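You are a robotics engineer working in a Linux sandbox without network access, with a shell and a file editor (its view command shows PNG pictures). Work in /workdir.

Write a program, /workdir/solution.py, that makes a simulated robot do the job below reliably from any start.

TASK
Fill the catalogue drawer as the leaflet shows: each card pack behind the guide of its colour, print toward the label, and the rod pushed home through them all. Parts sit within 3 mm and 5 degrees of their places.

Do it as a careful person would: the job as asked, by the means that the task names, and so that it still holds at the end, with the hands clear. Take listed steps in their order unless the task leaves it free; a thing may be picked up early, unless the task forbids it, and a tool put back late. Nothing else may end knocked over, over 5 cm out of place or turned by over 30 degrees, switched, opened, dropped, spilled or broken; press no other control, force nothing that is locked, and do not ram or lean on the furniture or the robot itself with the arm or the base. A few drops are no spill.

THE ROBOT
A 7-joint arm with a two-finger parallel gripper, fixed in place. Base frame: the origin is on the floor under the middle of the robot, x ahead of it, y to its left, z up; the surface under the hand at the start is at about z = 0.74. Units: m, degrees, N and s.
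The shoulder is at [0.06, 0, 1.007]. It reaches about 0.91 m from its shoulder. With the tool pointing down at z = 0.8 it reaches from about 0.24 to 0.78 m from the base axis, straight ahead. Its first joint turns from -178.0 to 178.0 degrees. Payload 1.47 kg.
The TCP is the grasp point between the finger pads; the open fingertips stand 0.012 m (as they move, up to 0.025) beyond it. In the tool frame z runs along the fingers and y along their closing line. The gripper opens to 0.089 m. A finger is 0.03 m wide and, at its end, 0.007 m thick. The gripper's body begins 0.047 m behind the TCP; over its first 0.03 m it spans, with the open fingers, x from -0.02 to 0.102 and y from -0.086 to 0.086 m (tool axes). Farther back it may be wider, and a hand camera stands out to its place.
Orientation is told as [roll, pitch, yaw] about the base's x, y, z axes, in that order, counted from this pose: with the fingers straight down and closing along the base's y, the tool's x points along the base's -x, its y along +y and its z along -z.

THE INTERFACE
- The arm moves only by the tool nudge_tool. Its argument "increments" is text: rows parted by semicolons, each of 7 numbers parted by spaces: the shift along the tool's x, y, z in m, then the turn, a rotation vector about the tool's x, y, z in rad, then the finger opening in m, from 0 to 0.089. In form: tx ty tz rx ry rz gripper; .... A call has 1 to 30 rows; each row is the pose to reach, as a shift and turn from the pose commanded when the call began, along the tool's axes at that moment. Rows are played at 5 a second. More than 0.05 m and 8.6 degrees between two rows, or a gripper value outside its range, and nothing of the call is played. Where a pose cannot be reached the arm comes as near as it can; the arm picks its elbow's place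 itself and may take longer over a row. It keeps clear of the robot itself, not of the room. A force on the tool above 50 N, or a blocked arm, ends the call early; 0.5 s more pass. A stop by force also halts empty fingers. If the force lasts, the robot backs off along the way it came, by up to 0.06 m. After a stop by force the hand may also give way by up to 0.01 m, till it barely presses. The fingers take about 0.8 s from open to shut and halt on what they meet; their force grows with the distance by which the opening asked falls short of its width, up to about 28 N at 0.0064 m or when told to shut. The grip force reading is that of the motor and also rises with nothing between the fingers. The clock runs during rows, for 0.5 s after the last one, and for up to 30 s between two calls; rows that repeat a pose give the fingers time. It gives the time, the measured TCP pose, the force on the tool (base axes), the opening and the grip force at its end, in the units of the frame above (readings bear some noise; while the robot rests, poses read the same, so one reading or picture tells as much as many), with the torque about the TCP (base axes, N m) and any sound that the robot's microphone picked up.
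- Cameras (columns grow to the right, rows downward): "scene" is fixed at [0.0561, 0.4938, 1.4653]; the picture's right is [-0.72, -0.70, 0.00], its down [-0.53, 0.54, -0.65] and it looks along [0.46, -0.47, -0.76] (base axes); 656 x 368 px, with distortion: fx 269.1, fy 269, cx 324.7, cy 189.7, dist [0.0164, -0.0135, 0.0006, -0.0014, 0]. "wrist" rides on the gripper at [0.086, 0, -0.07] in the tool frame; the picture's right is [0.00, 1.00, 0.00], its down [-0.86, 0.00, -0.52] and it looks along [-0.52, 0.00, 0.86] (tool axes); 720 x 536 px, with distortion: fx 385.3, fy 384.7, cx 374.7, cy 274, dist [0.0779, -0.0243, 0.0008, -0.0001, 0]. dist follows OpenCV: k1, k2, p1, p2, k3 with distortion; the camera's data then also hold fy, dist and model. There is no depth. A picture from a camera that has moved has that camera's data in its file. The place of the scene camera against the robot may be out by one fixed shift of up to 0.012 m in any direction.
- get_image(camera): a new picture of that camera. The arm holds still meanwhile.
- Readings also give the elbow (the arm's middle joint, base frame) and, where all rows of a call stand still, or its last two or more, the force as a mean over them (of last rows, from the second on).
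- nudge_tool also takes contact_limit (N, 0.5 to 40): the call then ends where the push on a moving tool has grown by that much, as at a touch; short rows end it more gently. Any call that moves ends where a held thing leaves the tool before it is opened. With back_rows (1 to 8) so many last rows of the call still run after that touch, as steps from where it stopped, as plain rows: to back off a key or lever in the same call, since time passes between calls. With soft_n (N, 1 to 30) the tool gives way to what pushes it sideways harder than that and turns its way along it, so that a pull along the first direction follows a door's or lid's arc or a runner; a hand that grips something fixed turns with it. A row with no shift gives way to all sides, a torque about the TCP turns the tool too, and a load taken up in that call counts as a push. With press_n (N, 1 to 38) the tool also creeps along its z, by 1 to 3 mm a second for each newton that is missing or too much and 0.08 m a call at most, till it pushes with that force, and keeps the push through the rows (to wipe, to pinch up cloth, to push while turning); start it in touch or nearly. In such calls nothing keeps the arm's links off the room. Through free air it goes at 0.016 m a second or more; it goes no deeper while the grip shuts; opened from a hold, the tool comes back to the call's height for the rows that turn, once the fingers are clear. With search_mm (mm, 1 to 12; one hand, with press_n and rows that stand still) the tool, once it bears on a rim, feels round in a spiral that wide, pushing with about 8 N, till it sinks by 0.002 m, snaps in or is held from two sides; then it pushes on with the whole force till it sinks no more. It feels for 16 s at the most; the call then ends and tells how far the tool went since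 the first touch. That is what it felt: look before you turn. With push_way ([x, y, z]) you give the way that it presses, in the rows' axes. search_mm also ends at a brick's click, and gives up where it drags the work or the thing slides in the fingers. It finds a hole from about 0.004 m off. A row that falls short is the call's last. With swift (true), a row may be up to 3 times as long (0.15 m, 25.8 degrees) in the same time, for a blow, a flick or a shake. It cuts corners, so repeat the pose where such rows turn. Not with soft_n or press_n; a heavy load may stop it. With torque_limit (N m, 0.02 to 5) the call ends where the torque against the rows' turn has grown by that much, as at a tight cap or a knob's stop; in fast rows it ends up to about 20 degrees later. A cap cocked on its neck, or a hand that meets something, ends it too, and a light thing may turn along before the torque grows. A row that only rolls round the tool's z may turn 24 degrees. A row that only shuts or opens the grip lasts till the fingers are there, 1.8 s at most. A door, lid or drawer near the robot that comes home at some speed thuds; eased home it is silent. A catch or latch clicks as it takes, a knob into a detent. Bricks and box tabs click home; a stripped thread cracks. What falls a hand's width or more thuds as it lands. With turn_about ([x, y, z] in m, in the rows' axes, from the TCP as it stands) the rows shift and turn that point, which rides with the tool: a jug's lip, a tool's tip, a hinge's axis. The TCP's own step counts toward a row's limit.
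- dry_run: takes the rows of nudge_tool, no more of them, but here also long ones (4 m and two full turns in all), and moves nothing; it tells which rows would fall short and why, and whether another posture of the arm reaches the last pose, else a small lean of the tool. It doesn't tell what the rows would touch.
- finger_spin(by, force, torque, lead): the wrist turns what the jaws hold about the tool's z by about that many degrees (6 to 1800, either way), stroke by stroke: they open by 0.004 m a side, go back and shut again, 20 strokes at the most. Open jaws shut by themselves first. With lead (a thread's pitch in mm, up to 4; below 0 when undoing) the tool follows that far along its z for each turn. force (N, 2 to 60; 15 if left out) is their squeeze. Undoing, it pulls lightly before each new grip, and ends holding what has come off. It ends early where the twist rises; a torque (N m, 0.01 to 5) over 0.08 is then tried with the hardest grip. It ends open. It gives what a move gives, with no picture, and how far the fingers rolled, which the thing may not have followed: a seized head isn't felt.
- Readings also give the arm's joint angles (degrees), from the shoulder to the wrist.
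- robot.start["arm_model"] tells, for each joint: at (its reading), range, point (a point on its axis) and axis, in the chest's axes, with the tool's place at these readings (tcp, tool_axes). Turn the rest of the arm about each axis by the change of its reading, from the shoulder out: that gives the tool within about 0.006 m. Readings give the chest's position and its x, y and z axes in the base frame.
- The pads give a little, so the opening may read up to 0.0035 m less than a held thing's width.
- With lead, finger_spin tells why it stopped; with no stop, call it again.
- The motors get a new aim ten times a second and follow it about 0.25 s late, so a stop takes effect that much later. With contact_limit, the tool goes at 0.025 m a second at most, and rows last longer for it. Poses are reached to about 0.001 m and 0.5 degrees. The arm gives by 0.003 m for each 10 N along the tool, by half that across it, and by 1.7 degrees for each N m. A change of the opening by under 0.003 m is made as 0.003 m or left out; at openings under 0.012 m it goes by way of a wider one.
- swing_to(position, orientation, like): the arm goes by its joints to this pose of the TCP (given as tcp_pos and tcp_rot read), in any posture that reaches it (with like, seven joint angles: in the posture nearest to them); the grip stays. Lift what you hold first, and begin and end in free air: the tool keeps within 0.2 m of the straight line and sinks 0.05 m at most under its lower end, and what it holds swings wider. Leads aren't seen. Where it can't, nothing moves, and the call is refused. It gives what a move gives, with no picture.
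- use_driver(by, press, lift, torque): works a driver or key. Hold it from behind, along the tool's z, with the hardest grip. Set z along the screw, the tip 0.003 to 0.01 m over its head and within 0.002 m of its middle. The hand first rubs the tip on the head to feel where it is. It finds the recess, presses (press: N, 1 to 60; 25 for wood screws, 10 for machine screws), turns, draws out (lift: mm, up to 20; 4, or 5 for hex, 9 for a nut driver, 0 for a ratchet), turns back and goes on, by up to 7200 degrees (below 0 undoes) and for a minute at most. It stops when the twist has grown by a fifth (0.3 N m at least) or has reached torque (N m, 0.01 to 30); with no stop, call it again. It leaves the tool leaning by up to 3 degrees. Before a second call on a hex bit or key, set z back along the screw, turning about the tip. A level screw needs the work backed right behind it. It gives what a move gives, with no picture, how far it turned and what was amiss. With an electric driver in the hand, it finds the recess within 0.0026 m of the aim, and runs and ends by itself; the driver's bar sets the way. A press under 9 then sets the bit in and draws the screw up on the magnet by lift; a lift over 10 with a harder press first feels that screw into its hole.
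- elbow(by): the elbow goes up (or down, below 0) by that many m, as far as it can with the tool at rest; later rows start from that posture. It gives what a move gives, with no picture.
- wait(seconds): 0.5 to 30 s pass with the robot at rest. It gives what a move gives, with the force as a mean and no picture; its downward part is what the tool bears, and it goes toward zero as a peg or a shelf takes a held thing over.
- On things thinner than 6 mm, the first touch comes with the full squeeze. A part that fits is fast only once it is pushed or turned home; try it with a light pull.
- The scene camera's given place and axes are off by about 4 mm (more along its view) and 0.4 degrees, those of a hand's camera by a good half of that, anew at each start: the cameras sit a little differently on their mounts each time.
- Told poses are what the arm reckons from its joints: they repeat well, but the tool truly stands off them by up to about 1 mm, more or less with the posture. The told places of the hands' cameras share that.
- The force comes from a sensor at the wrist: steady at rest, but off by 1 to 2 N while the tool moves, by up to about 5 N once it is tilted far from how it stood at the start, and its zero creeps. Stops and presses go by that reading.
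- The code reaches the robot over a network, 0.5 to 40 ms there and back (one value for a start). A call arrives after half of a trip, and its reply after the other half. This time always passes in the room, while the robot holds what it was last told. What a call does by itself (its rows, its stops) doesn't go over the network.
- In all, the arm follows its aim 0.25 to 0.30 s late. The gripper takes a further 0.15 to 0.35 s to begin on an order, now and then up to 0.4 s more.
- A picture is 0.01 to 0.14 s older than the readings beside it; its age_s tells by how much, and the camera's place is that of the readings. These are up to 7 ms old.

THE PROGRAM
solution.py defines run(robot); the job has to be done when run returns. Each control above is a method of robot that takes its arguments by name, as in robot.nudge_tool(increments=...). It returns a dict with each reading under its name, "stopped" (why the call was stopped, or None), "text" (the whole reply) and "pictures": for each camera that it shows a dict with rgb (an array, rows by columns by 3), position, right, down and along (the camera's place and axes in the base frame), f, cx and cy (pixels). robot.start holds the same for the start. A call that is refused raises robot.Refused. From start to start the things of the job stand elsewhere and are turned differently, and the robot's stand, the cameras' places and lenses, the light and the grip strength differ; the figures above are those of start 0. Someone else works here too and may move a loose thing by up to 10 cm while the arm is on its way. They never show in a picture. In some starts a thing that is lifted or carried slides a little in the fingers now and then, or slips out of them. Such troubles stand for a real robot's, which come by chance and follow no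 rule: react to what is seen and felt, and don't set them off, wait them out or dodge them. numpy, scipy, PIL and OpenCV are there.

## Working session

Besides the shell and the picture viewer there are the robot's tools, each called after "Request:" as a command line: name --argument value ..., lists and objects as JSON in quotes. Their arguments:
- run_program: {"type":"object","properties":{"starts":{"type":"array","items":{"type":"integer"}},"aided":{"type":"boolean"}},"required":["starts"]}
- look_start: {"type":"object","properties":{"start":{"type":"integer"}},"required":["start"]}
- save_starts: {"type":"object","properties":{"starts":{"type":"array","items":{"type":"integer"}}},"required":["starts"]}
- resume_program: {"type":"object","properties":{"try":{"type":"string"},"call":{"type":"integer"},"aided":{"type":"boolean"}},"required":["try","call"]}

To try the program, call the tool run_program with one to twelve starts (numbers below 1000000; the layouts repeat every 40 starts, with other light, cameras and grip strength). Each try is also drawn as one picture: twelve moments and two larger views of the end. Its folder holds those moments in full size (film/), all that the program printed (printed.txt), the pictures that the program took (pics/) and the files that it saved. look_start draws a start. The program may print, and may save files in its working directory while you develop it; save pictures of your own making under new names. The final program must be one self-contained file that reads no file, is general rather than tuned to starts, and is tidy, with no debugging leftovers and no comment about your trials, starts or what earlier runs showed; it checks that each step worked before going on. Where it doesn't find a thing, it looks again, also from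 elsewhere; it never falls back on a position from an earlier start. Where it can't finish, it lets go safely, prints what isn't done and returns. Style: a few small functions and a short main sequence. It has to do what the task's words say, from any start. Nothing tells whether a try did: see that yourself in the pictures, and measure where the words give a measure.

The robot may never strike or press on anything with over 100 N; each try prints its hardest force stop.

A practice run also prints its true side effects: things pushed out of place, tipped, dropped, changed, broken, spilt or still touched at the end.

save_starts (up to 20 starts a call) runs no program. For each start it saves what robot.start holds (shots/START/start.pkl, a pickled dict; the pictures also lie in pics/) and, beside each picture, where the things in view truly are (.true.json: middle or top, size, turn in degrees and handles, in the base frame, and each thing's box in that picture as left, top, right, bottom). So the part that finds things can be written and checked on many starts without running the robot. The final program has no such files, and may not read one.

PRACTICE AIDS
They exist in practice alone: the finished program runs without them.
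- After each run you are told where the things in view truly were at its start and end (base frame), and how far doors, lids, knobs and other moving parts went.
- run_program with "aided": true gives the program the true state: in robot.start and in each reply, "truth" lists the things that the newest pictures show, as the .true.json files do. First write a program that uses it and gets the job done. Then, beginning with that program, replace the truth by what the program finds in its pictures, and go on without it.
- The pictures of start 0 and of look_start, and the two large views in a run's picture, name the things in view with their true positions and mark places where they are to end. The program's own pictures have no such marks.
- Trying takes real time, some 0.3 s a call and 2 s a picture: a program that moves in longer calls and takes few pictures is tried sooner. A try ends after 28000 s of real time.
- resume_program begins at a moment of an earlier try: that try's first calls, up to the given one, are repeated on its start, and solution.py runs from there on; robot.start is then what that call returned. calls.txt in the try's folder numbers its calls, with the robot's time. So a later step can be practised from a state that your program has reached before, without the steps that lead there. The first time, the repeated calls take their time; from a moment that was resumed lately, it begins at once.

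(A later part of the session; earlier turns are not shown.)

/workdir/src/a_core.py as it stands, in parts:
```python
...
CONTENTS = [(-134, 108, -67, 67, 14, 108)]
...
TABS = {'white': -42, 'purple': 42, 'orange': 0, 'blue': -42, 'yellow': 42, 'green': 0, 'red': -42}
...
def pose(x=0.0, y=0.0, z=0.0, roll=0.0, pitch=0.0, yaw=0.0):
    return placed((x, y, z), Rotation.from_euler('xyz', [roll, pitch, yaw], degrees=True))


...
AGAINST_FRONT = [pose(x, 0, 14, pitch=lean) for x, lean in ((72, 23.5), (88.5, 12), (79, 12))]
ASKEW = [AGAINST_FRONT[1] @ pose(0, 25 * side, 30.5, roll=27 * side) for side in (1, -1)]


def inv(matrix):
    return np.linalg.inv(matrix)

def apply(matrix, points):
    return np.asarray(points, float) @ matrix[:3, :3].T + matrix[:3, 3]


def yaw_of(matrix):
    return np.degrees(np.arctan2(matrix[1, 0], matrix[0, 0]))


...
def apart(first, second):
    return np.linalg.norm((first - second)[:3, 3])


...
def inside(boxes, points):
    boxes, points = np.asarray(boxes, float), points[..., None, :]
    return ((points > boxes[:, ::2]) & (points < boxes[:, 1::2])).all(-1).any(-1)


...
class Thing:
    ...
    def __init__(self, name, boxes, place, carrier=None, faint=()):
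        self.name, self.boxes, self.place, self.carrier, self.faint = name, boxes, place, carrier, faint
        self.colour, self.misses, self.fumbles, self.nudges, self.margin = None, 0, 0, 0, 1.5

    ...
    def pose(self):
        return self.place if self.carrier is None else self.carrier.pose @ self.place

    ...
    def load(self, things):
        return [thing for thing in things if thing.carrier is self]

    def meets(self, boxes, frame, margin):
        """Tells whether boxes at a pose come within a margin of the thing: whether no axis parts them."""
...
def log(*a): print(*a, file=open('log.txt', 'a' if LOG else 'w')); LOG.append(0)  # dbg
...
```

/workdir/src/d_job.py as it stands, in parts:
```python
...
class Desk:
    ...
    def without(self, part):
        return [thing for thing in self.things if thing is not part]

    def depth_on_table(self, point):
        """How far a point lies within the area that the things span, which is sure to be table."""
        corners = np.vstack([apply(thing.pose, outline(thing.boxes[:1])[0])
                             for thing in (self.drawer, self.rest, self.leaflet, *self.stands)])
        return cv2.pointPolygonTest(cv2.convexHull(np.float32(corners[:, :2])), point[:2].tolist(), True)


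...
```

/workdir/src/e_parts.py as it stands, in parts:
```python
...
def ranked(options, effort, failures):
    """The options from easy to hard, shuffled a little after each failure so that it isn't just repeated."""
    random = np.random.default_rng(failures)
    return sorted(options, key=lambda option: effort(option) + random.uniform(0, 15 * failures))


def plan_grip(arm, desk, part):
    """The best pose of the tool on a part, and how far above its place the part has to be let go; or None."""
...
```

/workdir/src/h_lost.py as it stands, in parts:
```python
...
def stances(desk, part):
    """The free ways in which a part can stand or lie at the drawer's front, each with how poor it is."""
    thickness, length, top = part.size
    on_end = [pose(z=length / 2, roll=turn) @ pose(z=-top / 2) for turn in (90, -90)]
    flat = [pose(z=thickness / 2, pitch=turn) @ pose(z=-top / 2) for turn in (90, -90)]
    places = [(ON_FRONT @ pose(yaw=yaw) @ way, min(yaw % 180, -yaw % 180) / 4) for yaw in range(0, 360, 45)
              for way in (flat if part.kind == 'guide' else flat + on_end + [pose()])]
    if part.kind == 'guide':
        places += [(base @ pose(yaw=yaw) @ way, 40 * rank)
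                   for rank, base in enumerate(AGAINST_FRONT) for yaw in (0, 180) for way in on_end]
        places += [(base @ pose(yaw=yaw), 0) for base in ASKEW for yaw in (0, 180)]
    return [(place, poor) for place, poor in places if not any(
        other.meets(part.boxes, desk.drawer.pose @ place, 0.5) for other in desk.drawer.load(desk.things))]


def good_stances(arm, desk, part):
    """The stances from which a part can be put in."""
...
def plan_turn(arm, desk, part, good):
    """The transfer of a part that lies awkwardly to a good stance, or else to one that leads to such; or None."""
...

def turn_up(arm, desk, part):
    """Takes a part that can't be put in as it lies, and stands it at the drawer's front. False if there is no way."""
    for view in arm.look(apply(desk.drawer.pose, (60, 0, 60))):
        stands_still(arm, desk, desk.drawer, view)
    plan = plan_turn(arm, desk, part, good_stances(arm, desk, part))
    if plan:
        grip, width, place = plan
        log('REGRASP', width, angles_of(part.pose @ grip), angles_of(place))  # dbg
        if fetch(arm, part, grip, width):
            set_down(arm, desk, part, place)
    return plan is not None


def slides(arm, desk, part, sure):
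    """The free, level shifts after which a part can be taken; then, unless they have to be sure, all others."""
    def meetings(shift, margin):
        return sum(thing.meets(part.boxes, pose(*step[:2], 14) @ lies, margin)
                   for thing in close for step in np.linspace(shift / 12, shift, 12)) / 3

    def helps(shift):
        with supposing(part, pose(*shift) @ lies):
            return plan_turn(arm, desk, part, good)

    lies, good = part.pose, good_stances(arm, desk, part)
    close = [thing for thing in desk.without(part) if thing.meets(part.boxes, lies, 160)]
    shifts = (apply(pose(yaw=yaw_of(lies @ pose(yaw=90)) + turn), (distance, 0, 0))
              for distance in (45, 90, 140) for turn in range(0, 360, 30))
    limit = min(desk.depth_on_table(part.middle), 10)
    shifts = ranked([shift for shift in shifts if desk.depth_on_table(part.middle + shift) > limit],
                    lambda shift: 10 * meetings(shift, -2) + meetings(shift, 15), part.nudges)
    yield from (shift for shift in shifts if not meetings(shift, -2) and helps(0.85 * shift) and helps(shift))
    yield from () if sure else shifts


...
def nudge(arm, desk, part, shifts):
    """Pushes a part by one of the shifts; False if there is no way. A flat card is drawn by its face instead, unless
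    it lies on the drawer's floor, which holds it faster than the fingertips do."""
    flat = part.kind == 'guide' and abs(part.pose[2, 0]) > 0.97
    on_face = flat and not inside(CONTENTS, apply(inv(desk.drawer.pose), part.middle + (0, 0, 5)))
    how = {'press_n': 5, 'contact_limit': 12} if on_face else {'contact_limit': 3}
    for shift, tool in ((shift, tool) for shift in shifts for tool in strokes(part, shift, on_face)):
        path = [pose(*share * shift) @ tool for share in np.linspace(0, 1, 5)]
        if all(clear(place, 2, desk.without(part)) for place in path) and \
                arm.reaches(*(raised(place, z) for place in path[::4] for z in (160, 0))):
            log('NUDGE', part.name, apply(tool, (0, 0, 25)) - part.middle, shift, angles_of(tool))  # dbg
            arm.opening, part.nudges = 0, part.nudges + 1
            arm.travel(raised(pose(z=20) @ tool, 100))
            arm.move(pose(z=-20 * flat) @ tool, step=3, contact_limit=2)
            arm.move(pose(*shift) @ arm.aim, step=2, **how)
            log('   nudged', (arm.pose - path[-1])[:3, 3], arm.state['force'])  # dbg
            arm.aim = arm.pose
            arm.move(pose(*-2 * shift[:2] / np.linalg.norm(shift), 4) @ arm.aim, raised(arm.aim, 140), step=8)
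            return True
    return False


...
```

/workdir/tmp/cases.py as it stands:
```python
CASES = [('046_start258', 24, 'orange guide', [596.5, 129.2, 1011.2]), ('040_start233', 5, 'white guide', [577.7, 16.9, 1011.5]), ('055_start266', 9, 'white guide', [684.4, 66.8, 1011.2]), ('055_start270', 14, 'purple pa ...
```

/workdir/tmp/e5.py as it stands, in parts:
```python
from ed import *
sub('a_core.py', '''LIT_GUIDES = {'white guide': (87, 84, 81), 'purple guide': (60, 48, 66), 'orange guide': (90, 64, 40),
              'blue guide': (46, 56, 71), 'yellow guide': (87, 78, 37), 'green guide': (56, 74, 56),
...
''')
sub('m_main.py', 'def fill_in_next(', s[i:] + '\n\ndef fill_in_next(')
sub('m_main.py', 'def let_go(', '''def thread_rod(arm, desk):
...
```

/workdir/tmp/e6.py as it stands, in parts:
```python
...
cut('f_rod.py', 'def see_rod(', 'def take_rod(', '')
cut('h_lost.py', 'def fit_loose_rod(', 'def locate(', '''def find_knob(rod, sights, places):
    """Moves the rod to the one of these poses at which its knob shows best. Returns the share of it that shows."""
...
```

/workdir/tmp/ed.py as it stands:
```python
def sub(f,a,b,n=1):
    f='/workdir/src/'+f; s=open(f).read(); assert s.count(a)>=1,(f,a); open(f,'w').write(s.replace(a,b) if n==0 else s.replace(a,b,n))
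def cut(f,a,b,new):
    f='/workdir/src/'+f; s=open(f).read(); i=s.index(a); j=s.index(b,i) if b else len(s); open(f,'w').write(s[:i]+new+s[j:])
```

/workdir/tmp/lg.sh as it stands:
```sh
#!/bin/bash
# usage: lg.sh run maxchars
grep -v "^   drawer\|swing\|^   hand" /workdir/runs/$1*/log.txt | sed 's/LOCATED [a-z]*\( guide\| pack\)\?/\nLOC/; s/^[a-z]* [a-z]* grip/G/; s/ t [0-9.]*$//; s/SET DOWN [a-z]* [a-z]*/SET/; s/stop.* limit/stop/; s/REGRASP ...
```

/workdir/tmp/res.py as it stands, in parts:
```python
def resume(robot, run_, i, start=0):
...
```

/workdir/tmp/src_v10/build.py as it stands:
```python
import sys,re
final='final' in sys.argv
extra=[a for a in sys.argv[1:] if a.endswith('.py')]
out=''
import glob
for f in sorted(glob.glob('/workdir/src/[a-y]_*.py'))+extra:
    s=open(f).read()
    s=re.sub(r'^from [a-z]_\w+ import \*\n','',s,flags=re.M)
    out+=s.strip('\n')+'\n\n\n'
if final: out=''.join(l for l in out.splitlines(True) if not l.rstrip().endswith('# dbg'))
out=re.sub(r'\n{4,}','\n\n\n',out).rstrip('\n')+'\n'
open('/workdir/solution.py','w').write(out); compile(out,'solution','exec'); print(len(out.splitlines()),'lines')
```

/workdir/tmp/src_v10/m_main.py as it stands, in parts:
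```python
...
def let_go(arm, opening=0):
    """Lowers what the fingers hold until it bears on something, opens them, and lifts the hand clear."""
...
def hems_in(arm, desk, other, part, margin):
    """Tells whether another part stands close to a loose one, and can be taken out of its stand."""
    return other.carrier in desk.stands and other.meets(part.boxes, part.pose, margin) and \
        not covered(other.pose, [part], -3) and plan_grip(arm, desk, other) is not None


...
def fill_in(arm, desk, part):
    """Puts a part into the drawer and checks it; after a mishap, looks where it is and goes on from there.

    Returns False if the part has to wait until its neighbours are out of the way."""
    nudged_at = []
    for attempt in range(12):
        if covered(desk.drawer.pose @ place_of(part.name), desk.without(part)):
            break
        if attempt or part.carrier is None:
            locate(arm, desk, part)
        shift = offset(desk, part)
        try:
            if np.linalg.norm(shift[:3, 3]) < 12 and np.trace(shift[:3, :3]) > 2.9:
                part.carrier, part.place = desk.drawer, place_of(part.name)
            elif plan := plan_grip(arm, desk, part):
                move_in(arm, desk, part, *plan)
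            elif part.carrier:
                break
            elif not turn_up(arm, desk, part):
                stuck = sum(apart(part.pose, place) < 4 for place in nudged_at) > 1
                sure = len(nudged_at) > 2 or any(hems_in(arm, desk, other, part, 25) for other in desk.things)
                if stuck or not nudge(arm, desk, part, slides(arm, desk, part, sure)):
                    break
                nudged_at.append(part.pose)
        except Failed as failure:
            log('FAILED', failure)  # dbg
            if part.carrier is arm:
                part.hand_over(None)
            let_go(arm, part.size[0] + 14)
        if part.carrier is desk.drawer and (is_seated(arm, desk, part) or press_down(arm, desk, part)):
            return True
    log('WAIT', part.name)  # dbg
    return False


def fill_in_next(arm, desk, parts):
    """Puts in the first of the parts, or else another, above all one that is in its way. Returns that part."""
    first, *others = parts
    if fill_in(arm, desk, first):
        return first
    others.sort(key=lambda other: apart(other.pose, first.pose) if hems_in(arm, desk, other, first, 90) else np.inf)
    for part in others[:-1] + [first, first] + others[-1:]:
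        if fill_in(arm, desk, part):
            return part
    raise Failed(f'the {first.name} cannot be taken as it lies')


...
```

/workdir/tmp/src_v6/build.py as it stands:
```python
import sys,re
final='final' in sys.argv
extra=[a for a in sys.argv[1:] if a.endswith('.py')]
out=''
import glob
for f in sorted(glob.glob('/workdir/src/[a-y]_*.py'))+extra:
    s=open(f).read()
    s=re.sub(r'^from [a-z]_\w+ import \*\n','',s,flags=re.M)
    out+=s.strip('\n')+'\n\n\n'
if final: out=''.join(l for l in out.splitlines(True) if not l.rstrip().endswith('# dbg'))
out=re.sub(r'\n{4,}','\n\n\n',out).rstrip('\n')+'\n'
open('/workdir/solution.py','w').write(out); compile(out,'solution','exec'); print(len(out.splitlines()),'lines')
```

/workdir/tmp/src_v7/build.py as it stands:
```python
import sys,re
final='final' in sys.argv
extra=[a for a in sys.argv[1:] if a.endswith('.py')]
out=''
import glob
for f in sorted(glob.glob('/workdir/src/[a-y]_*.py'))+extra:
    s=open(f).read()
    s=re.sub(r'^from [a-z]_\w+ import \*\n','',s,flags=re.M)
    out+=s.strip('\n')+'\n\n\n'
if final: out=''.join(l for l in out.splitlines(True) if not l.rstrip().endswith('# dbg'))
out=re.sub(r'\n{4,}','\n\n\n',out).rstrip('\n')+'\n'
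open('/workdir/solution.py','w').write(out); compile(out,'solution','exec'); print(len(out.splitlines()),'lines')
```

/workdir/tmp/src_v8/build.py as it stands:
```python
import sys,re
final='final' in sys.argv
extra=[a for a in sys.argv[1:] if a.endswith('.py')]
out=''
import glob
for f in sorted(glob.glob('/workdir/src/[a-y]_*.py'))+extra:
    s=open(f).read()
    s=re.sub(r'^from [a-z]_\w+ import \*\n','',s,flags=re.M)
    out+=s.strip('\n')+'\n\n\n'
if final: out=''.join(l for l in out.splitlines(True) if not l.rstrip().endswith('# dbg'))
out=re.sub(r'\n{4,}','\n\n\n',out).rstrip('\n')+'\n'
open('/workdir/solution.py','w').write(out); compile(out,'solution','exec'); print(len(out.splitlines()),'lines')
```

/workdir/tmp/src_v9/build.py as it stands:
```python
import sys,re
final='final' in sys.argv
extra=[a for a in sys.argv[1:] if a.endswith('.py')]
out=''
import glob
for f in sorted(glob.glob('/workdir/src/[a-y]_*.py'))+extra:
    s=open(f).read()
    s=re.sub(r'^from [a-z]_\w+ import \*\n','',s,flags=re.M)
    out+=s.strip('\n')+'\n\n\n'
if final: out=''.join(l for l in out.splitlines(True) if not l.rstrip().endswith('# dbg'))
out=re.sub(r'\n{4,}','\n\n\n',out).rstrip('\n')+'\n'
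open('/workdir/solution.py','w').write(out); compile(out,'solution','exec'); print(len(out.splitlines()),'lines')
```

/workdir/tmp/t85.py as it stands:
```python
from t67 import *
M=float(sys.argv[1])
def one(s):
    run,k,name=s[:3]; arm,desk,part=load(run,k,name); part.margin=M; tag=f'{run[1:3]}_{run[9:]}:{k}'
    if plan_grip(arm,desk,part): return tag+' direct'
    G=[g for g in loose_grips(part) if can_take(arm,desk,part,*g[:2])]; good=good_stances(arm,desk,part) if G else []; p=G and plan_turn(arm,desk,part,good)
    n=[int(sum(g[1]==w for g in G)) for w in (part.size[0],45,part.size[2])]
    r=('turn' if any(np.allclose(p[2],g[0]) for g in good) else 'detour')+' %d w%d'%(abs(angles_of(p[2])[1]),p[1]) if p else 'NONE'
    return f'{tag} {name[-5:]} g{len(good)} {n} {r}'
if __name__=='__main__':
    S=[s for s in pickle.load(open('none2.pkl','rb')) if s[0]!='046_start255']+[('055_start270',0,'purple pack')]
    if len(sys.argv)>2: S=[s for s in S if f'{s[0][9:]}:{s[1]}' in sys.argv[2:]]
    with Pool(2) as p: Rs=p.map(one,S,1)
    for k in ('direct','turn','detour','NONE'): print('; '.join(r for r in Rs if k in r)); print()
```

```bash
cd /workdir/src && cat > /tmp/e.py <<'E'
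from ed import *
sub('a_core.py',"self.colour, self.misses, self.fumbles, self.nudges, self.margin = None, 0, 0, 0, 1.5","self.colour, self.misses, self.fumbles, self.pushes, self.margin = None, 0, 0, [], 1.5")
sub('a_core.py',"""for side in (1, -1)]


def inv(""","""for side in (1, -1)]
AGAINST_SIDE = [pose(x, 90 * side, 0, pitch=12, yaw=-90 * side) for x in (-70, 40) for side in (1, -1)]


def inv(""")
sub('h_lost.py','''"""The free ways in which a part can stand or lie at the drawer's front, each with how poor it is."""''','''"""The free ways in which a part can stand or lie at the drawer, each with how poor it is."""''')
sub('h_lost.py',"""        places += [(base @ pose(yaw=yaw) @ way, 40 * rank)
                   for rank, base in enumerate(AGAINST_FRONT) for yaw in (0, 180) for way in on_end]
""","""        places += [(base @ pose(yaw=yaw) @ way, 40 * min(rank, 3))
                   for rank, base in enumerate(AGAINST_FRONT + AGAINST_SIDE) for yaw in (0, 180) for way in on_end]
""")
sub('h_lost.py',"""    return [(place, poor) for place, poor in places if not any(
        other.meets(part.boxes, desk.drawer.pose @ place, 0.5) for other in desk.drawer.load(desk.things))]
""","""    others = [thing for thing in desk.without(part) if thing is not desk.drawer]
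    return [(place, poor) for place, poor in places
            if not any(other.meets(part.boxes, desk.drawer.pose @ place, 0.5) for other in others)]
""")
sub('h_lost.py','''def turn_up(arm, desk, part):
    """Takes a part that can't be put in as it lies, and stands it at the drawer's front. False if there is no way."""''','''def at_a_pinch(plan, arm, desk, part, *more):
    """A plan that keeps the hand clear, or else one in which it may brush against things, unless such have failed."""
    found = plan(arm, desk, part, *more)
    if not found and part.fumbles < 3 + len(part.pushes):
        part.margin -= 3
        found = plan(arm, desk, part, *more)
        part.margin += 3
    return found


def turn_up(arm, desk, part):
    """Takes a part that can't be put in as it lies, and stands it at the drawer. False if there is no way."""''')
sub('h_lost.py',"plan = plan_turn(arm, desk, part, good_stances(arm, desk, part))","plan = at_a_pinch(plan_turn, arm, desk, part, good_stances(arm, desk, part))")
sub('h_lost.py','''"""The free, level shifts after which a part can be taken; then, unless they have to be sure, all others."""''','''"""The free, untried shifts after which a part can be taken; then, unless they have to be sure, all others."""''')
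sub('h_lost.py',"""    lies, good = part.pose, good_stances(arm, desk, part)
    close = [thing for thing in desk.without(part) if thing.meets(part.boxes, lies, 160)]
    shifts = (apply(pose(yaw=yaw_of(lies @ pose(yaw=90)) + turn), (distance, 0, 0))
              for distance in (45, 90, 140) for turn in range(0, 360, 30))
    limit = min(desk.depth_on_table(part.middle), 10)
    shifts = ranked([shift for shift in shifts if desk.depth_on_table(part.middle + shift) > limit],
                    lambda shift: 10 * meetings(shift, -2) + meetings(shift, 15), part.nudges)
""","""    lies, good = part.pose, good_stances(arm, desk, part)
    close = [thing for thing in desk.without(part) if thing.meets(part.boxes, lies, 160)]
    yaw = yaw_of(desk.drawer.pose if in_drawer(desk, part) else lies @ pose(yaw=90))
    ways = [way for way in (pose(yaw=yaw + turn)[:3, 0] for turn in range(0, 360, 30))
            if not any(apart(place, lies) < 8 and way @ tried > 0.8 for place, tried in part.pushes)]
    limit = min(desk.depth_on_table(part.middle), 10)
    shifts = [distance * way for distance in (45, 90, 140) for way in ways
              if desk.depth_on_table(part.middle + distance * way) > limit]
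    shifts.sort(key=lambda shift: 10 * meetings(shift, -2) + meetings(shift, 15))
""")
sub('h_lost.py',"""def slides(""","""def in_drawer(desk, part):
    return inside(CONTENTS, apply(inv(desk.drawer.pose), part.middle + (0, 0, 5)))


def slides(""")
sub('h_lost.py',"on_face = flat and not inside(CONTENTS, apply(inv(desk.drawer.pose), part.middle + (0, 0, 5)))","on_face = flat and not in_drawer(desk, part)")
sub('h_lost.py',"            arm.opening, part.nudges = 0, part.nudges + 1\n","            part.pushes.append((part.pose, shift / np.linalg.norm(shift)))\n            arm.opening = 0\n")
sub('m_main.py',"    nudged_at = []\n","")
sub('m_main.py',"elif plan := plan_grip(arm, desk, part):","elif plan := at_a_pinch(plan_grip, arm, desk, part):")
cut('m_main.py',"                stuck = sum(","        except Failed as failure:\n            log('FAILED', failure)  # dbg\n            if part.carrier is arm","""                sure = len(part.pushes) > 7 or any(hems_in(arm, desk, other, part, 25) for other in desk.things)
                if not nudge(arm, desk, part, slides(arm, desk, part, sure)):
                    break
""")
cut('m_main.py',"    others.sort(key","        if fill_in(arm, desk, part):\n            return part","""    close = [other for other in others if hems_in(arm, desk, other, first, 90)]
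    for part in sorted(close, key=lambda other: apart(other.pose, first.pose)) + parts:
""")
E
PYTHONPATH=/workdir/tmp python /tmp/e.py; sed -n 36,85p m_main.py; cd ../tmp; time python t85.py 1.5 235:13 96:15 243:11 266:15 266:26 233:20 235:15
```

```text
    """Puts a part into the drawer and checks it; after a mishap, looks where it is and goes on from there.

    Returns False if the part has to wait until its neighbours are out of the way."""
    for attempt in range(12):
        if covered(desk.drawer.pose @ place_of(part.name), desk.without(part)):
            break
        if attempt or part.carrier is None:
            locate(arm, desk, part)
        shift = offset(desk, part)
        try:
            if np.linalg.norm(shift[:3, 3]) < 12 and np.trace(shift[:3, :3]) > 2.9:
                part.carrier, part.place = desk.drawer, place_of(part.name)
            elif plan := at_a_pinch(plan_grip, arm, desk, part):
                move_in(arm, desk, part, *plan)
            elif part.carrier:
                break
            elif not turn_up(arm, desk, part):
                sure = len(part.pushes) > 7 or any(hems_in(arm, desk, other, part, 25) for other in desk.things)
                if not nudge(arm, desk, part, slides(arm, desk, part, sure)):
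                    break
        except Failed as failure:
            log('FAILED', failure)  # dbg
            if part.carrier is arm:
                part.hand_over(None)
            let_go(arm, part.size[0] + 14)
        if part.carrier is desk.drawer and (is_seated(arm, desk, part) or press_down(arm, desk, part)):
            return True
    log('WAIT', part.name)  # dbg
    return False


def fill_in_next(arm, desk, parts):
    """Puts in the first of the parts, or else another, above all one that is in its way. Returns that part."""
    first, *others = parts
    if fill_in(arm, desk, first):
        return first
    close = [other for other in others if hems_in(arm, desk, other, first, 90)]
    for part in sorted(close, key=lambda other: apart(other.pose, first.pose)) + parts:
        if fill_in(arm, desk, part):
            return part
    raise Failed(f'the {first.name} cannot be taken as it lies')


def thread_rod(arm, desk):
    """Puts the rod through the filled drawer. If it catches or falls, begins again from its rest."""
    for _ in range(8):
        try:
            if desk.rod.carrier is None or not see_rod(arm, desk):
                recover_rod(arm, desk)
                continue


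40_235:13 guide g19 [0, 35, 0] turn 11 w45; 42_96:15 guide g7 [0, 8, 7] turn 11 w75



39_233:20 guide g0 [0, 0, 0] NONE; 40_235:15 guide g0 [0, 0, 0] NONE; 45_243:11 guide g10 [0, 22, 0] NONE; 55_266:15 guide g7 [0, 1, 29] NONE; 55_266:26 guide g6 [0, 0, 16] NONE

real	1m27.339s
user	2m46.859s
sys	0m0.082s
```

```bash
cd /workdir/src && cat > ../tmp/x24.py <<'E'
def run(robot):
    run_, i, name, _ = min(CASES, key=lambda c: np.linalg.norm(1000 * np.array(robot.start['tcp_pos']) - c[3]))
    arm, desk = resume(robot, run_, i, int(run_[9:]) % 40)
    to_do = ['follower', *(f'{colour} {kind}' for colour in TABS for kind in ('guide', 'pack'))]
    to_do = [name] + [n for n in to_do if n != name and desk.part(n).carrier is not desk.drawer]
    for _ in range(4):
        done = fill_in_next(arm, desk, [desk.part(n) for n in to_do]).name; to_do.remove(done); print(done, end='; ')
        if all(desk.part(n).carrier for n in to_do): print('OK'); break
    let_go(arm)
E
python build.py ../tmp/res.py ../tmp/cases.py ../tmp/x24.py
```

```text
1788 lines
```

Request:
resume_program --try "055_start270" --call 162

```text
start 270: the program ran to its end; ended at 790 s after 197 calls; force stops 0; side effects: none; picture: runs/070_start270/film.png
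truly, at the start (base frame, m): catalogue drawer middle [0.594, -0.063, 0.787], turned -82.0 degrees; guide card middle [0.485, -0.424, 0.793], turned -70.0 degrees; card pack middle [0.637, 0.319, 0.783], turned -97.0 degrees; guide card middle [0.521, -0.526, 0.793], turned -70.0 degrees; card pack middle [0.395, 0.365, 0.783], turned -94.0 degrees; guide card middle [0.448, -0.322, 0.793], turned -70.0 degrees; card pack middle [0.383, 0.197, 0.783], turned -94.0 degrees; guide card middle [0.497, -0.458, 0.793], turned -70.0 degrees; card pack middle [0.631, 0.263, 0.783], turned -97.0 degrees; guide card middle [0.46, -0.356, 0.793], turned -70.0 degrees; card pack middle [0.387, 0.253, 0.783], turned -94.0 degrees; guide card middle [0.509, -0.492, 0.793], turned -70.0 degrees; card pack middle [0.644, 0.374, 0.783], turned -97.0 degrees; guide card middle [0.472, -0.39, 0.793], turned -70.0 degrees; card pack middle [0.391, 0.309, 0.783], turned -94.0 degrees; follower block middle [0.624, 0.207, 0.785], turned -97.0 degrees
truly, at the end (base frame, m): catalogue drawer middle [0.595, -0.062, 0.787], turned -82.0 degrees; guide card middle [0.484, -0.422, 0.793], turned -70.0 degrees; card pack middle [0.635, 0.307, 0.785], turned -97.0 degrees; guide card middle [0.521, -0.524, 0.793], turned -70.0 degrees; card pack middle [0.395, 0.365, 0.783], turned -94.0 degrees; guide card middle [0.447, -0.321, 0.793], turned -70.0 degrees; card pack middle [0.383, 0.197, 0.783], turned -94.0 degrees; guide card middle [0.595, -0.068, 0.801], turned -82.0 degrees; card pack middle [0.63, 0.263, 0.783], turned -97.0 degrees; guide card middle [0.591, -0.036, 0.801], turned -82.0 degrees; card pack middle [0.588, -0.02, 0.791], turned -83.0 degrees; guide card middle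 [0.587, -0.004, 0.801], turned -82.0 degrees; card pack middle [0.585, 0.013, 0.791], turned -82.0 degrees; guide card middle [0.582, 0.027, 0.801], turned -82.0 degrees; card pack middle [0.581, 0.042, 0.791], turned -82.0 degrees; follower block middle [0.578, 0.064, 0.793], turned -82.0 degrees
resumed located [0.1 0.4 0. ]
purple pack; orange guide; orange pack; blue guide;
```

Request:
resume_program --try "055_start266" --call 146

```text
start 266: the program ran to its end; ended at 1539 s after 383 calls; force stops 0; side effects: none; picture: runs/071_start266/film.png
truly, at the start (base frame, m): catalogue drawer middle [0.684, -0.123, 0.787], turned -88.0 degrees; guide card middle [0.602, -0.463, 0.793], turned -125.0 degrees; card pack middle [0.651, 0.24, 0.783], turned -82.0 degrees; guide card middle [0.54, -0.551, 0.793], turned -125.0 degrees; card pack middle [0.472, 0.315, 0.783], turned -90.0 degrees; guide card middle [0.663, -0.374, 0.793], turned -125.0 degrees; card pack middle [0.474, 0.147, 0.783], turned -90.0 degrees; guide card middle [0.581, -0.492, 0.793], turned -125.0 degrees; card pack middle [0.659, 0.184, 0.783], turned -82.0 degrees; guide card middle [0.643, -0.403, 0.793], turned -125.0 degrees; card pack middle [0.473, 0.203, 0.783], turned -90.0 degrees; guide card middle [0.561, -0.522, 0.793], turned -125.0 degrees; card pack middle [0.643, 0.295, 0.783], turned -82.0 degrees; guide card middle [0.622, -0.433, 0.793], turned -125.0 degrees; card pack middle [0.473, 0.259, 0.783], turned -90.0 degrees; follower block middle [0.667, 0.129, 0.785], turned -82.0 degrees
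truly, at the end (base frame, m): catalogue drawer middle [0.694, -0.092, 0.787], turned -84.0 degrees; guide card middle [0.704, -0.194, 0.801], turned -84.0 degrees; card pack middle [0.651, 0.24, 0.783], turned -82.0 degrees; guide card middle [0.701, -0.162, 0.801], turned -84.0 degrees; card pack middle [0.699, -0.146, 0.791], turned -84.0 degrees; guide card middle [0.698, -0.13, 0.801], turned -84.0 degrees; card pack middle [0.474, 0.147, 0.783], turned -90.0 degrees; guide card middle [0.549, -0.505, 0.793], turned -125.0 degrees; card pack middle [0.659, 0.184, 0.783], turned -82.0 degrees; guide card middle [0.609, -0.417, 0.793], turned -125.0 degrees; card pack middle [0.473, 0.203, 0.783], turned -90.0 degrees; guide card middle [0.529, -0.535, 0.793], turned -125.0 degrees; card pack middle [0.643, 0.295, 0.783], turned -82.0 degrees; guide card middle [0.694, -0.049, 0.777], turned 33.0 degrees; card pack middle [0.473, 0.259, 0.783], turned -90.0 degrees; follower block middle [0.682, 0.034, 0.793], turned -84.0 degrees
resumed located [0.1 0.2 0. ]
yellow guide; green guide; green pack; red guide;
```

Request:
resume_program --try "042_start205" --call 462

```text
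start 205: the program ran to its end; ended at 1593 s after 173 calls; force stops 0; side effects: none; picture: runs/072_start205/film.png
truly, at the start (base frame, m): catalogue drawer middle [0.687, -0.081, 0.787], turned -95.0 degrees; guide card middle [0.525, -0.402, 0.793], turned -82.0 degrees; card pack middle [0.683, 0.245, 0.783], turned -90.0 degrees; guide card middle [0.54, -0.509, 0.793], turned -82.0 degrees; card pack middle [0.492, 0.317, 0.783], turned -85.0 degrees; guide card middle [0.51, -0.295, 0.793], turned -82.0 degrees; card pack middle [0.506, 0.149, 0.783], turned -85.0 degrees; guide card middle [0.53, -0.438, 0.793], turned -82.0 degrees; card pack middle [0.683, 0.189, 0.783], turned -90.0 degrees; guide card middle [0.515, -0.331, 0.793], turned -82.0 degrees; card pack middle [0.502, 0.205, 0.783], turned -85.0 degrees; guide card middle [0.535, -0.473, 0.793], turned -82.0 degrees; card pack middle [0.683, 0.301, 0.783], turned -90.0 degrees; guide card middle [0.52, -0.366, 0.793], turned -82.0 degrees; card pack middle [0.497, 0.261, 0.783], turned -85.0 degrees; follower block middle [0.684, 0.133, 0.785], turned -90.0 degrees
truly, at the end (base frame, m): catalogue drawer middle [0.687, -0.074, 0.787], turned -95.0 degrees; guide card middle [0.523, -0.404, 0.793], turned -82.0 degrees; card pack middle [0.688, 0.248, 0.783], turned -86.0 degrees; guide card middle [0.538, -0.511, 0.793], turned -82.0 degrees; card pack middle [0.492, 0.317, 0.783], turned -85.0 degrees; guide card middle [0.684, -0.111, 0.801], turned -95.0 degrees; card pack middle [0.506, 0.149, 0.783], turned -85.0 degrees; guide card middle [0.687, -0.079, 0.801], turned -95.0 degrees; card pack middle [0.689, -0.064, 0.791], turned -95.0 degrees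; guide card middle [0.69, -0.048, 0.801], turned -95.0 degrees; card pack middle [0.691, -0.033, 0.791], turned -95.0 degrees; guide card middle [0.692, -0.016, 0.801], turned -95.0 degrees; card pack middle [0.695, 0.0, 0.791], turned -96.0 degrees; guide card middle [0.696, 0.016, 0.801], turned -95.0 degrees; card pack middle [0.698, 0.032, 0.791], turned -95.0 degrees; follower block middle [0.699, 0.052, 0.793], turned -95.0 degrees
resumed located [0.1 0.  0.1]
yellow guide; OK
```

```bash
cd /workdir && sed -i 's/|swing\\|/|swing\\|^   part\\|stand 0\\|corner\\|beside\\|^   down\\|/' tmp/lg.sh; tmp/lg.sh 070 2000; tmp/lg.sh 071 2000; tmp/lg.sh 072 2000
```

```text
|LOC 0.91 0.55 [647 390 760] [-0.4 59 -97]|WAIT purple pack
LOC 0.98 0.26 [637 321 750] [0 21 -97]|NUDGE red pack [-88 10 5] [139 -17 -0] [180 0 -3.2]| stop [47 -5.8 -0.6] [-0.5, -0.4, 0.3]| nudged [-127 15 0.6] [-0.5, -0.4, 0.3]
LOC 0.87 0.26 [638 321 750] [-0.1 21 -97]|NUDGE red pack [88 -11 5] [-44 5.6 0] [180 -12 -3.2]| stop [-39 5.2 -0] [-0.6, -0.2, 0.0]| nudged [39 -5.2 0] [-0.6, -0.2, 0.0]
LOC 0.89 0.26 [636 322 750] [0.1 21 -97]|WAIT red pack|WAIT blue pack
LOC 0.99 0.54 [646 386 755] [-0.1 55 -97]|RG 75 [125 -45 37] [-90 0 180]|G [-17 14 37] [90 -0 150]| gripped 74 16 [-0.4, -0.6, 0.3]| stop [-0.2 -0.3 -4.2] [-0.7, -0.9, 0.4]|SET [0.2 0.3 0.2] [-0.7, -0.9, 0.4]
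LOC 0.93 0.63 [646 -171 896] [-90 -0.1 98]|G [0 3 61] [180 -20 90]| stop [-26 -34 -6.2] [-1.0, -0.7, 0.0]| gripped 24 26 [-1.1, -0.8, 1.4]| placed 0.97 [-0.6 0.3 0.2] [-0.1 -0.2 0.5]|G [0 0 39] [180 0 90]| gripped 2.0 23 [-0.6, -1.5, 0.1]| stop [3.6 0.7 0.3] [-1.2, -1.4, 0.0]| placed 0.84 [-0.2 -0.1 0.2] [0.1 0.1 -0.1]|G [0 -44 61] [180 0 90]| gripped 24 26 [-1.3, -1.1, 2.2]| placed 0.97 [0.3 -0.6 0.9] [0 0.1 -0.2]|G [0 0 39] [180 0 90]| gripped 2.0 24 [-0.5, -1.0, 0.1]| stop [5.3 1 0.1] [-0.3, -0.7, -0.6]| placed 0.85 [0.1 -0.1 0.1] [0.2 0.1 0]|
|LOC 0.86 0.63 [659 -96 800] [-160 -61 24]|NUDGE white guide [-7.6 78 5] [4.3 -44 -0] [-168 0 -8.3]| nudged [0.3 -0.4 0.7] [-0.4, -0.1, -0.5]
LOC 0.87 0.63 [659 -96 800] [-160 -62 23]|NUDGE white guide [27 19 -4] [-36 -26 0] [-180 0 -68]| stop [-18 -13 -0.4] [0.4, -0.6, 0.9]| nudged [18 13 0.4] [0.4, -0.6, 0.9]
LOC 0.87 0.63 [658 -96 799] [-157 -63 20]|NUDGE white guide [44 -20 -4] [-41 18 0] [180 0 -68]| stop [-7.9 3.2 -1.6] [-0.3, 0.7, 1.6]| nudged [7.9 -3.2 1.6] [-0.3, 0.7, 1.6]
LOC 0.86 0.63 [658 -96 799] [-157 -63 20]|NUDGE white guide [8.6 -88 -4] [-4.3 44 0] [180 0 -23]| stop [-1.4 13 -0.4] [-0.3, -0.4, -0.2]| nudged [1.4 -13 0.4] [-0.3, -0.4, -0.2]
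LOC 0.9 0.61 [666 -79 800] [-168 -60 30]|NUDGE white guide [-3.8 38 5] [4.4 -44 -0] [180 0 -51]| nudged [0.1 -0.2 0] [-0.4, -0.3, 0.1]
LOC 0.87 0.62 [665 -79 800] [-167 -60 30]|NUDGE white guide [27 19 -4] [-36 -26 0] [180 0 -51]| stop [-16 -11 -1.4] [-0.1, -0.7, 1.6]| nudged [16 11 1.4] [-0.1, -0.7, 1.6]
LOC 0.92 0.62 [664 -81 800] [-167 -59 30]|NUDGE white guide [26 -12 5] [-41 18 0] [180 0 -52]| stop [-8.4 3.5 -1] [-0.5, -0.1, 2.2]| nudged [8.4 -3.5 1] [-0.5, -0.1, 2.2]
LOC 0.92 0.62 [663 -81 800] [-167 -59 30]|NUDGE white guide [8.7 -88 -4] [-4.4 44 0] [180 0 -7]| stop [-2.1 27 0.1] [-0.2, -0.4, -0.2]| nudged [2.1 -27 -0.1] [-0.2, -0.4, -0.2]
LOC 0.88 0.61 [665 -78 800] [-167 -59 32]|WAIT white guide
LOC 0.89 0.61 [665 -78 800] [-167 -59 32]|WAIT white guide|WAIT white pack|WAIT purple guide|WAIT purple pack|WAIT orange guide|WAIT orange pack|WAIT blue guide|WAIT blue pack|G [0 0 39] [180 0 90]| gripped 2.1 24 [-0.6, 0.2, -0.2]| stop [5.1 0.5 0.1] [-1.5, -0.4, -0.1]| placed 0.86 [-0.2 -0.4 -0.2] [-0.2 -0.1 -0.2]
LOC 0.88 0.61 [665 -77 801] [-168 -59 32]|WAIT white guide
LOC 0.86 0.61 [666 -77 800] [-168 -59 33]|WAIT white guide|WAIT white pack|WAIT purple guide|WAIT purple pack|WAIT orange guide|WAIT orange pack|WAIT blue guide|WAIT blue pack|WAIT yellow pack|G [0 0 39] [180 -10 90]| gripped 2.1 24 [-1.2, -1.0
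|LOC 0.92 0.46 [588 -266 742] [-1.9 -54 -98]|NUDGE yellow guide [-72 12 14] [137 -24 -0] [180 0 -54]| nudged [0 0.1 -0.4] [-1.0, 0.2, -1.1]
LOC 0.93 0.46 [588 -266 742] [-2.3 -54 -98]|NUDGE yellow guide [-21 60 5] [47 -131 0] [180 0 20]| stop [3.3 -9.1 -1] [-0.9, 0.5, 0.0]| nudged [-30 85 1] [-0.9, 0.5, 0.0]
LOC 0.93 0.45 [590 -267 741] [-0 -55 -98]|NUDGE yellow guide [-17 -22 5] [27 35 0] [180 0 -84]| stop [15 20 -1.1] [-0.1, 0.1, 1.0]| nudged [-15 -20 1.1] [-0.1, 0.1, 1.0]
LOC 0.92 0.46 [591 -267 741] [0 -54 -98]|RG 45 [180 -5.6 81] [-27 -12 180]|G [3.7 42 78] [-180 -60 180]| stop [-0.1 0.3 -39] [-1.4, 0.3, 0.1]
LOC 0.92 0.46 [590 -267 741] [-0.1 -54 -98]|NUDGE yellow guide [83 -12 -4] [-44 6.4 0] [-180 0 -99]| nudged [-0.3 0.4 0.1] [-1.0, 0.2, -0.4]
LOC 0.9 0.42 [557 -267 741] [-0.1 -57 -95]|AGAIN near rod rest [-4.3 -32]|AGAIN near guide stand [-2.8 1.2]|RG 45 [-180 -2.7 84] [-27 -12 180]|G [3.7 42 73] [-180 -60 180]| gripped 44 18 [-0.7, 0.1, -0.4]| stop [2.7 -1 -5.4] [-1.4, -0.5, 0.4]|SET [-1 0.6 1.9] [-1.4, -0.5, 0.4]
LOC 0.92 0.24 [703 -170 785] [-28 -13 85]|G [0 -50 39] [180 -20 90]| stop [8.7 -58 -5.8] [-1.4, 0.2, -0.4]| gripped 1.9 23 [-0.8, 0.8, -0.4]| stop [-93 90 10] [-1.1, 0.5, -0.8]| stop [4.5 -0.5 -0.5] [-1.3, 0.4, -0.4]| placed 0.85 [-0.2 -0.2 0] [0.1 0 -0.1]|
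```

```bash
cd /workdir/src && ls -la && cat build.py && cat ../tmp/x20.py && cat ../tmp/tol.py && cat ../tmp/sum.sh
```

```text
total 116
drwxr-xr-x 2 agent agent  4096 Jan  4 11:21 .
drwxr-xr-x 8 agent agent  4096 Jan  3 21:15 ..
-rw-r--r-- 1 agent agent 15129 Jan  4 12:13 a_core.py
-rw-r--r-- 1 agent agent  6414 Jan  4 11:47 b_find.py
-rw-r--r-- 1 agent agent   545 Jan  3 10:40 build.py
-rw-r--r-- 1 agent agent  8693 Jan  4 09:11 c_arm.py
-rw-r--r-- 1 agent agent  7035 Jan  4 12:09 d_job.py
-rw-r--r-- 1 agent agent 11329 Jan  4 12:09 e_parts.py
-rw-r--r-- 1 agent agent  4856 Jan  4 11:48 f_rod.py
-rw-r--r-- 1 agent agent  5651 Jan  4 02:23 g_room.py
-rw-r--r-- 1 agent agent 22570 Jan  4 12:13 h_lost.py
-rw-r--r-- 1 agent agent  5151 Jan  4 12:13 m_main.py
import sys,re
final='final' in sys.argv
extra=[a for a in sys.argv[1:] if a.endswith('.py')]
out=''
import glob
for f in sorted(glob.glob('/workdir/src/[a-y]_*.py'))+extra:
    s=open(f).read()
    s=re.sub(r'^from [a-z]_\w+ import \*\n','',s,flags=re.M)
    out+=s.strip('\n')+'\n\n\n'
if final: out=''.join(l for l in out.splitlines(True) if not l.rstrip().endswith('# dbg'))
out=re.sub(r'\n{4,}','\n\n\n',out).rstrip('\n')+'\n'
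open('/workdir/solution.py','w').write(out); compile(out,'solution','exec'); print(len(out.splitlines()),'lines')
def truth_offsets(robot, tag):
    things = robot.get_image(camera='scene')['truth']
    things = things['things'] if isinstance(things, dict) and 'things' in things else things
    import pickle; pickle.dump(things, open(f'truth_{tag}.pkl', 'wb'))
plain_run, plain_rod = run, thread_rod
def thread_rod(arm, desk):
    arm.travel(raised(desk.rod.pose @ rod_grip(0, 0), 300)); truth_offsets(arm.robot, 'filled'); plain_rod(arm, desk)
def run(robot):
    plain_run(robot); truth_offsets(robot, 'end')
import sys,glob,pickle,re,numpy as np,os
np.set_printoptions(precision=1,suppress=True,linewidth=200,formatter={'float':lambda v:'%4.1f'%v})
cols=['red','green','yellow','blue','orange','purple','white']
def offs(f):
    T=pickle.load(open(f,'rb'))
    g=np.array([t['centre'][:2] for t in T if t['name']=='guide card'])*1000; p=np.array([t['centre'][:2] for t in T if t['name'] in('card pack','follower block')])*1000
    d=np.array([t['centre'][:2] for t in T if 'drawer' in t['name']][0])*1000
    if len(g)!=7 or len(p)!=8: return None
    s=102-32*np.arange(7); u=np.polyfit(s,g,1)[0]; u/=np.linalg.norm(u)
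    return (g-d)@u-s,(p-d)@u-np.r_[s-16,-126.5]
A=[];B=[];C=[];G=[]
for d in sorted(sum((glob.glob(f'/workdir/runs/{b}_*') for b in sys.argv[1:]),[])):
    if not os.path.exists(d+'/truth_filled.pkl'): continue
    seen={}
    for l in open(d+'/log.txt'):
        if ' grip [' in l: name=l.split(' grip')[0]
        if 'placed' in l: seen[name]=[float(x) for x in re.findall(r'-?\d+\.?\d*',l)][1]
    a,b=offs(d+'/truth_filled.pkl'),offs(d+'/truth_end.pkl')
    c=np.array([seen[c+' pack'] for c in cols]+[seen['follower']])
    print(d[-3:],'seen',c,'filled',a and a[1],'end',b and b[1],'g',b and round(b[0].mean(),1))
    if a and b: A.append(a[1]);B.append(b[1]);C.append(c);G.append(b[0])
for n,X in(('seen',C),('filled',A),('end',B),('guides',G)): print(n,np.mean(X,0),np.std(X,0))
#!/bin/bash
# usage: sum.sh batch maxlines start...
b=$1; n=$2; shift 2
for s in "$@"; do echo "== $s"; awk '/LOCATED/{l=1} / grip \[/{if(l){sub(/.* grip/,"GRIP"); sub(/ t .*/,""); print}; l=0; next} /CAUGHT|DROPPED|PRESSED|LOCATED|REGRASP|SET DOWN|NUDGE|gripped 7|AGAIN|FORCED|beside -?[24]|corner [A-Za-z]* -?0.45|ROD|WAIT|FAILED|PUSH/' /workdir/runs/${b}_start$s/log.txt | sed 's/ chest.*//; s/  */ /g; s/forced release//; s/SET DOWN.*\[.* \(-\?[0-9.]*\) \?\] \[.*/down \1/; s/\(\[\| \)\(-\?[0-9]\{2,3\}\|-\?[1-9]\|-0\)\.[0-9]\?/\1\2/g; s/\[ /[/g; s/ \+\]/]/g; s/  */ /g' | cut -c1-78 | awk '/^(FORCED|DROPPED|AGAIN|NUDGE|PRESSED|ROD|WAIT|FAILED|PUSH)/{printf "\n%s",$0; f=/^FORCED/; next} /^CAUGHT/{if(f) printf " | C %s",$NF; else printf "\n%s",$0; f=0; next} {sub(/LOCATED [a-z]*( guide| pack)?/,"LOC"); printf " | %s",$0}' | grep -v "^AGAIN drawer 0.[0-9]* \[-\?[01]" | head -$n; done
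```

```bash
cd /workdir/src && cp -r /workdir/src /workdir/tmp/src_v11 && python build.py ../tmp/x20.py && cat m_main.py
```

```text
1766 lines
from h_lost import *


# ---------------------------------------------------------------- the job

def let_go(arm, opening=0):
    """Lowers what the fingers hold until it bears on something, opens them, and lifts the hand clear."""
    with contextlib.suppress(Dropped):
        if arm.held:
            arm.move(pose(z=TABLE + 20 - arm.aim[2, 3]) @ arm.aim, step=5, contact_limit=3)
    arm.grip(min(max(arm.width + 10, opening), 89))
    arm.move(arm.lifted(arm.aim, SWING), step=15)


def covered(place, things, margin=0):
    """Tells whether something lies in or over a part's place."""
    return any(thing.meets([(0, 0, -60, 60, 0.2, 150)], place, margin) for thing in things)


def hems_in(arm, desk, other, part, margin):
    """Tells whether another part stands close to a loose one, and can be taken out of its stand."""
    return other.carrier in desk.stands and other.meets(part.boxes, part.pose, margin) and \
        not covered(other.pose, [part], -3) and plan_grip(arm, desk, other) is not None


def move_in(arm, desk, part, grip, lift):
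    """One attempt to bring a part from where it is to its place."""
    height = height_for(part) + 12
    if (part.carrier is None or see_in_stand(arm, desk, part, grip)) and fetch(arm, part, grip, part.size[0]):
        arm.travel(arm.lifted(hold_at(desk, part), height), height)
        if not put(arm, desk, part, lift):
            put_aside(arm, desk, part)


def fill_in(arm, desk, part):
    """Puts a part into the drawer and checks it; after a mishap, looks where it is and goes on from there.

    Returns False if the part has to wait until its neighbours are out of the way."""
    for attempt in range(12):
        if covered(desk.drawer.pose @ place_of(part.name), desk.without(part)):
            break
        if attempt or part.carrier is None:
            locate(arm, desk, part)
        shift = offset(desk, part)
        try:
            if np.linalg.norm(shift[:3, 3]) < 12 and np.trace(shift[:3, :3]) > 2.9:
                part.carrier, part.place = desk.drawer, place_of(part.name)
            elif plan := at_a_pinch(plan_grip, arm, desk, part):
                move_in(arm, desk, part, *plan)
            elif part.carrier:
                break
            elif not turn_up(arm, desk, part):
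                sure = len(part.pushes) > 7 or any(hems_in(arm, desk, other, part, 25) for other in desk.things)
                if not nudge(arm, desk, part, slides(arm, desk, part, sure)):
                    break
        except Failed as failure:
            log('FAILED', failure)  # dbg
            if part.carrier is arm:
                part.hand_over(None)
            let_go(arm, part.size[0] + 14)
        if part.carrier is desk.drawer and (is_seated(arm, desk, part) or press_down(arm, desk, part)):
            return True
    log('WAIT', part.name)  # dbg
    return False


def fill_in_next(arm, desk, parts):
    """Puts in the first of the parts, or else another, above all one that is in its way. Returns that part."""
    first, *others = parts
    if fill_in(arm, desk, first):
        return first
    close = [other for other in others if hems_in(arm, desk, other, first, 90)]
    for part in sorted(close, key=lambda other: apart(other.pose, first.pose)) + parts:
        if fill_in(arm, desk, part):
            return part
    raise Failed(f'the {first.name} cannot be taken as it lies')


def thread_rod(arm, desk):
    """Puts the rod through the filled drawer. If it catches or falls, begins again from its rest."""
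    for _ in range(8):
        try:
            if desk.rod.carrier is None or not see_rod(arm, desk):
                recover_rod(arm, desk)
                continue
            plan = plan_rod(arm, desk) or plan_rod(arm, desk, desk.stands, give=3)
            log('rod plan', plan)  # dbg
            if plan is None:
                push_aside(arm, desk)
                continue
            lean, first_roll, roll = plan
            if take_rod(arm, desk.rod, rod_grip(first_roll, lean)):
                if depth := insert_rod(arm, desk, lean, roll - first_roll):
                    return push_rod(arm, desk, depth, lean, roll)
                put_back(arm, desk)
        except Failed as failure:
            log('FAILED', failure)  # dbg
            if desk.rod.carrier is desk.drawer:
                raise
            desk.rod.hand_over(None)
            let_go(arm, 20)
    raise Failed('the rod does not go in')


def run(robot):
    arm = Arm(robot)
    to_do = ['follower', *(f'{colour} {kind}' for colour in TABS for kind in ('guide', 'pack'))]
    try:
        desk = find_everything(arm)
        snap('survey', arm, desk)  # dbg
        make_room(arm, desk)
        while to_do:
            to_do.remove(fill_in_next(arm, desk, [desk.part(name) for name in to_do]).name)
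        thread_rod(arm, desk)
        print('The drawer is filled and the rod is home.')
    except (Failed, robot.Refused) as failure:
        print(f'Stopped, as {failure}. Not in place:', ', '.join(to_do + ['rod']))
        snap('failed', arm, desk)  # dbg
        arm.picture(); robot.get_image(camera='scene')  # dbg
    let_go(arm)
```

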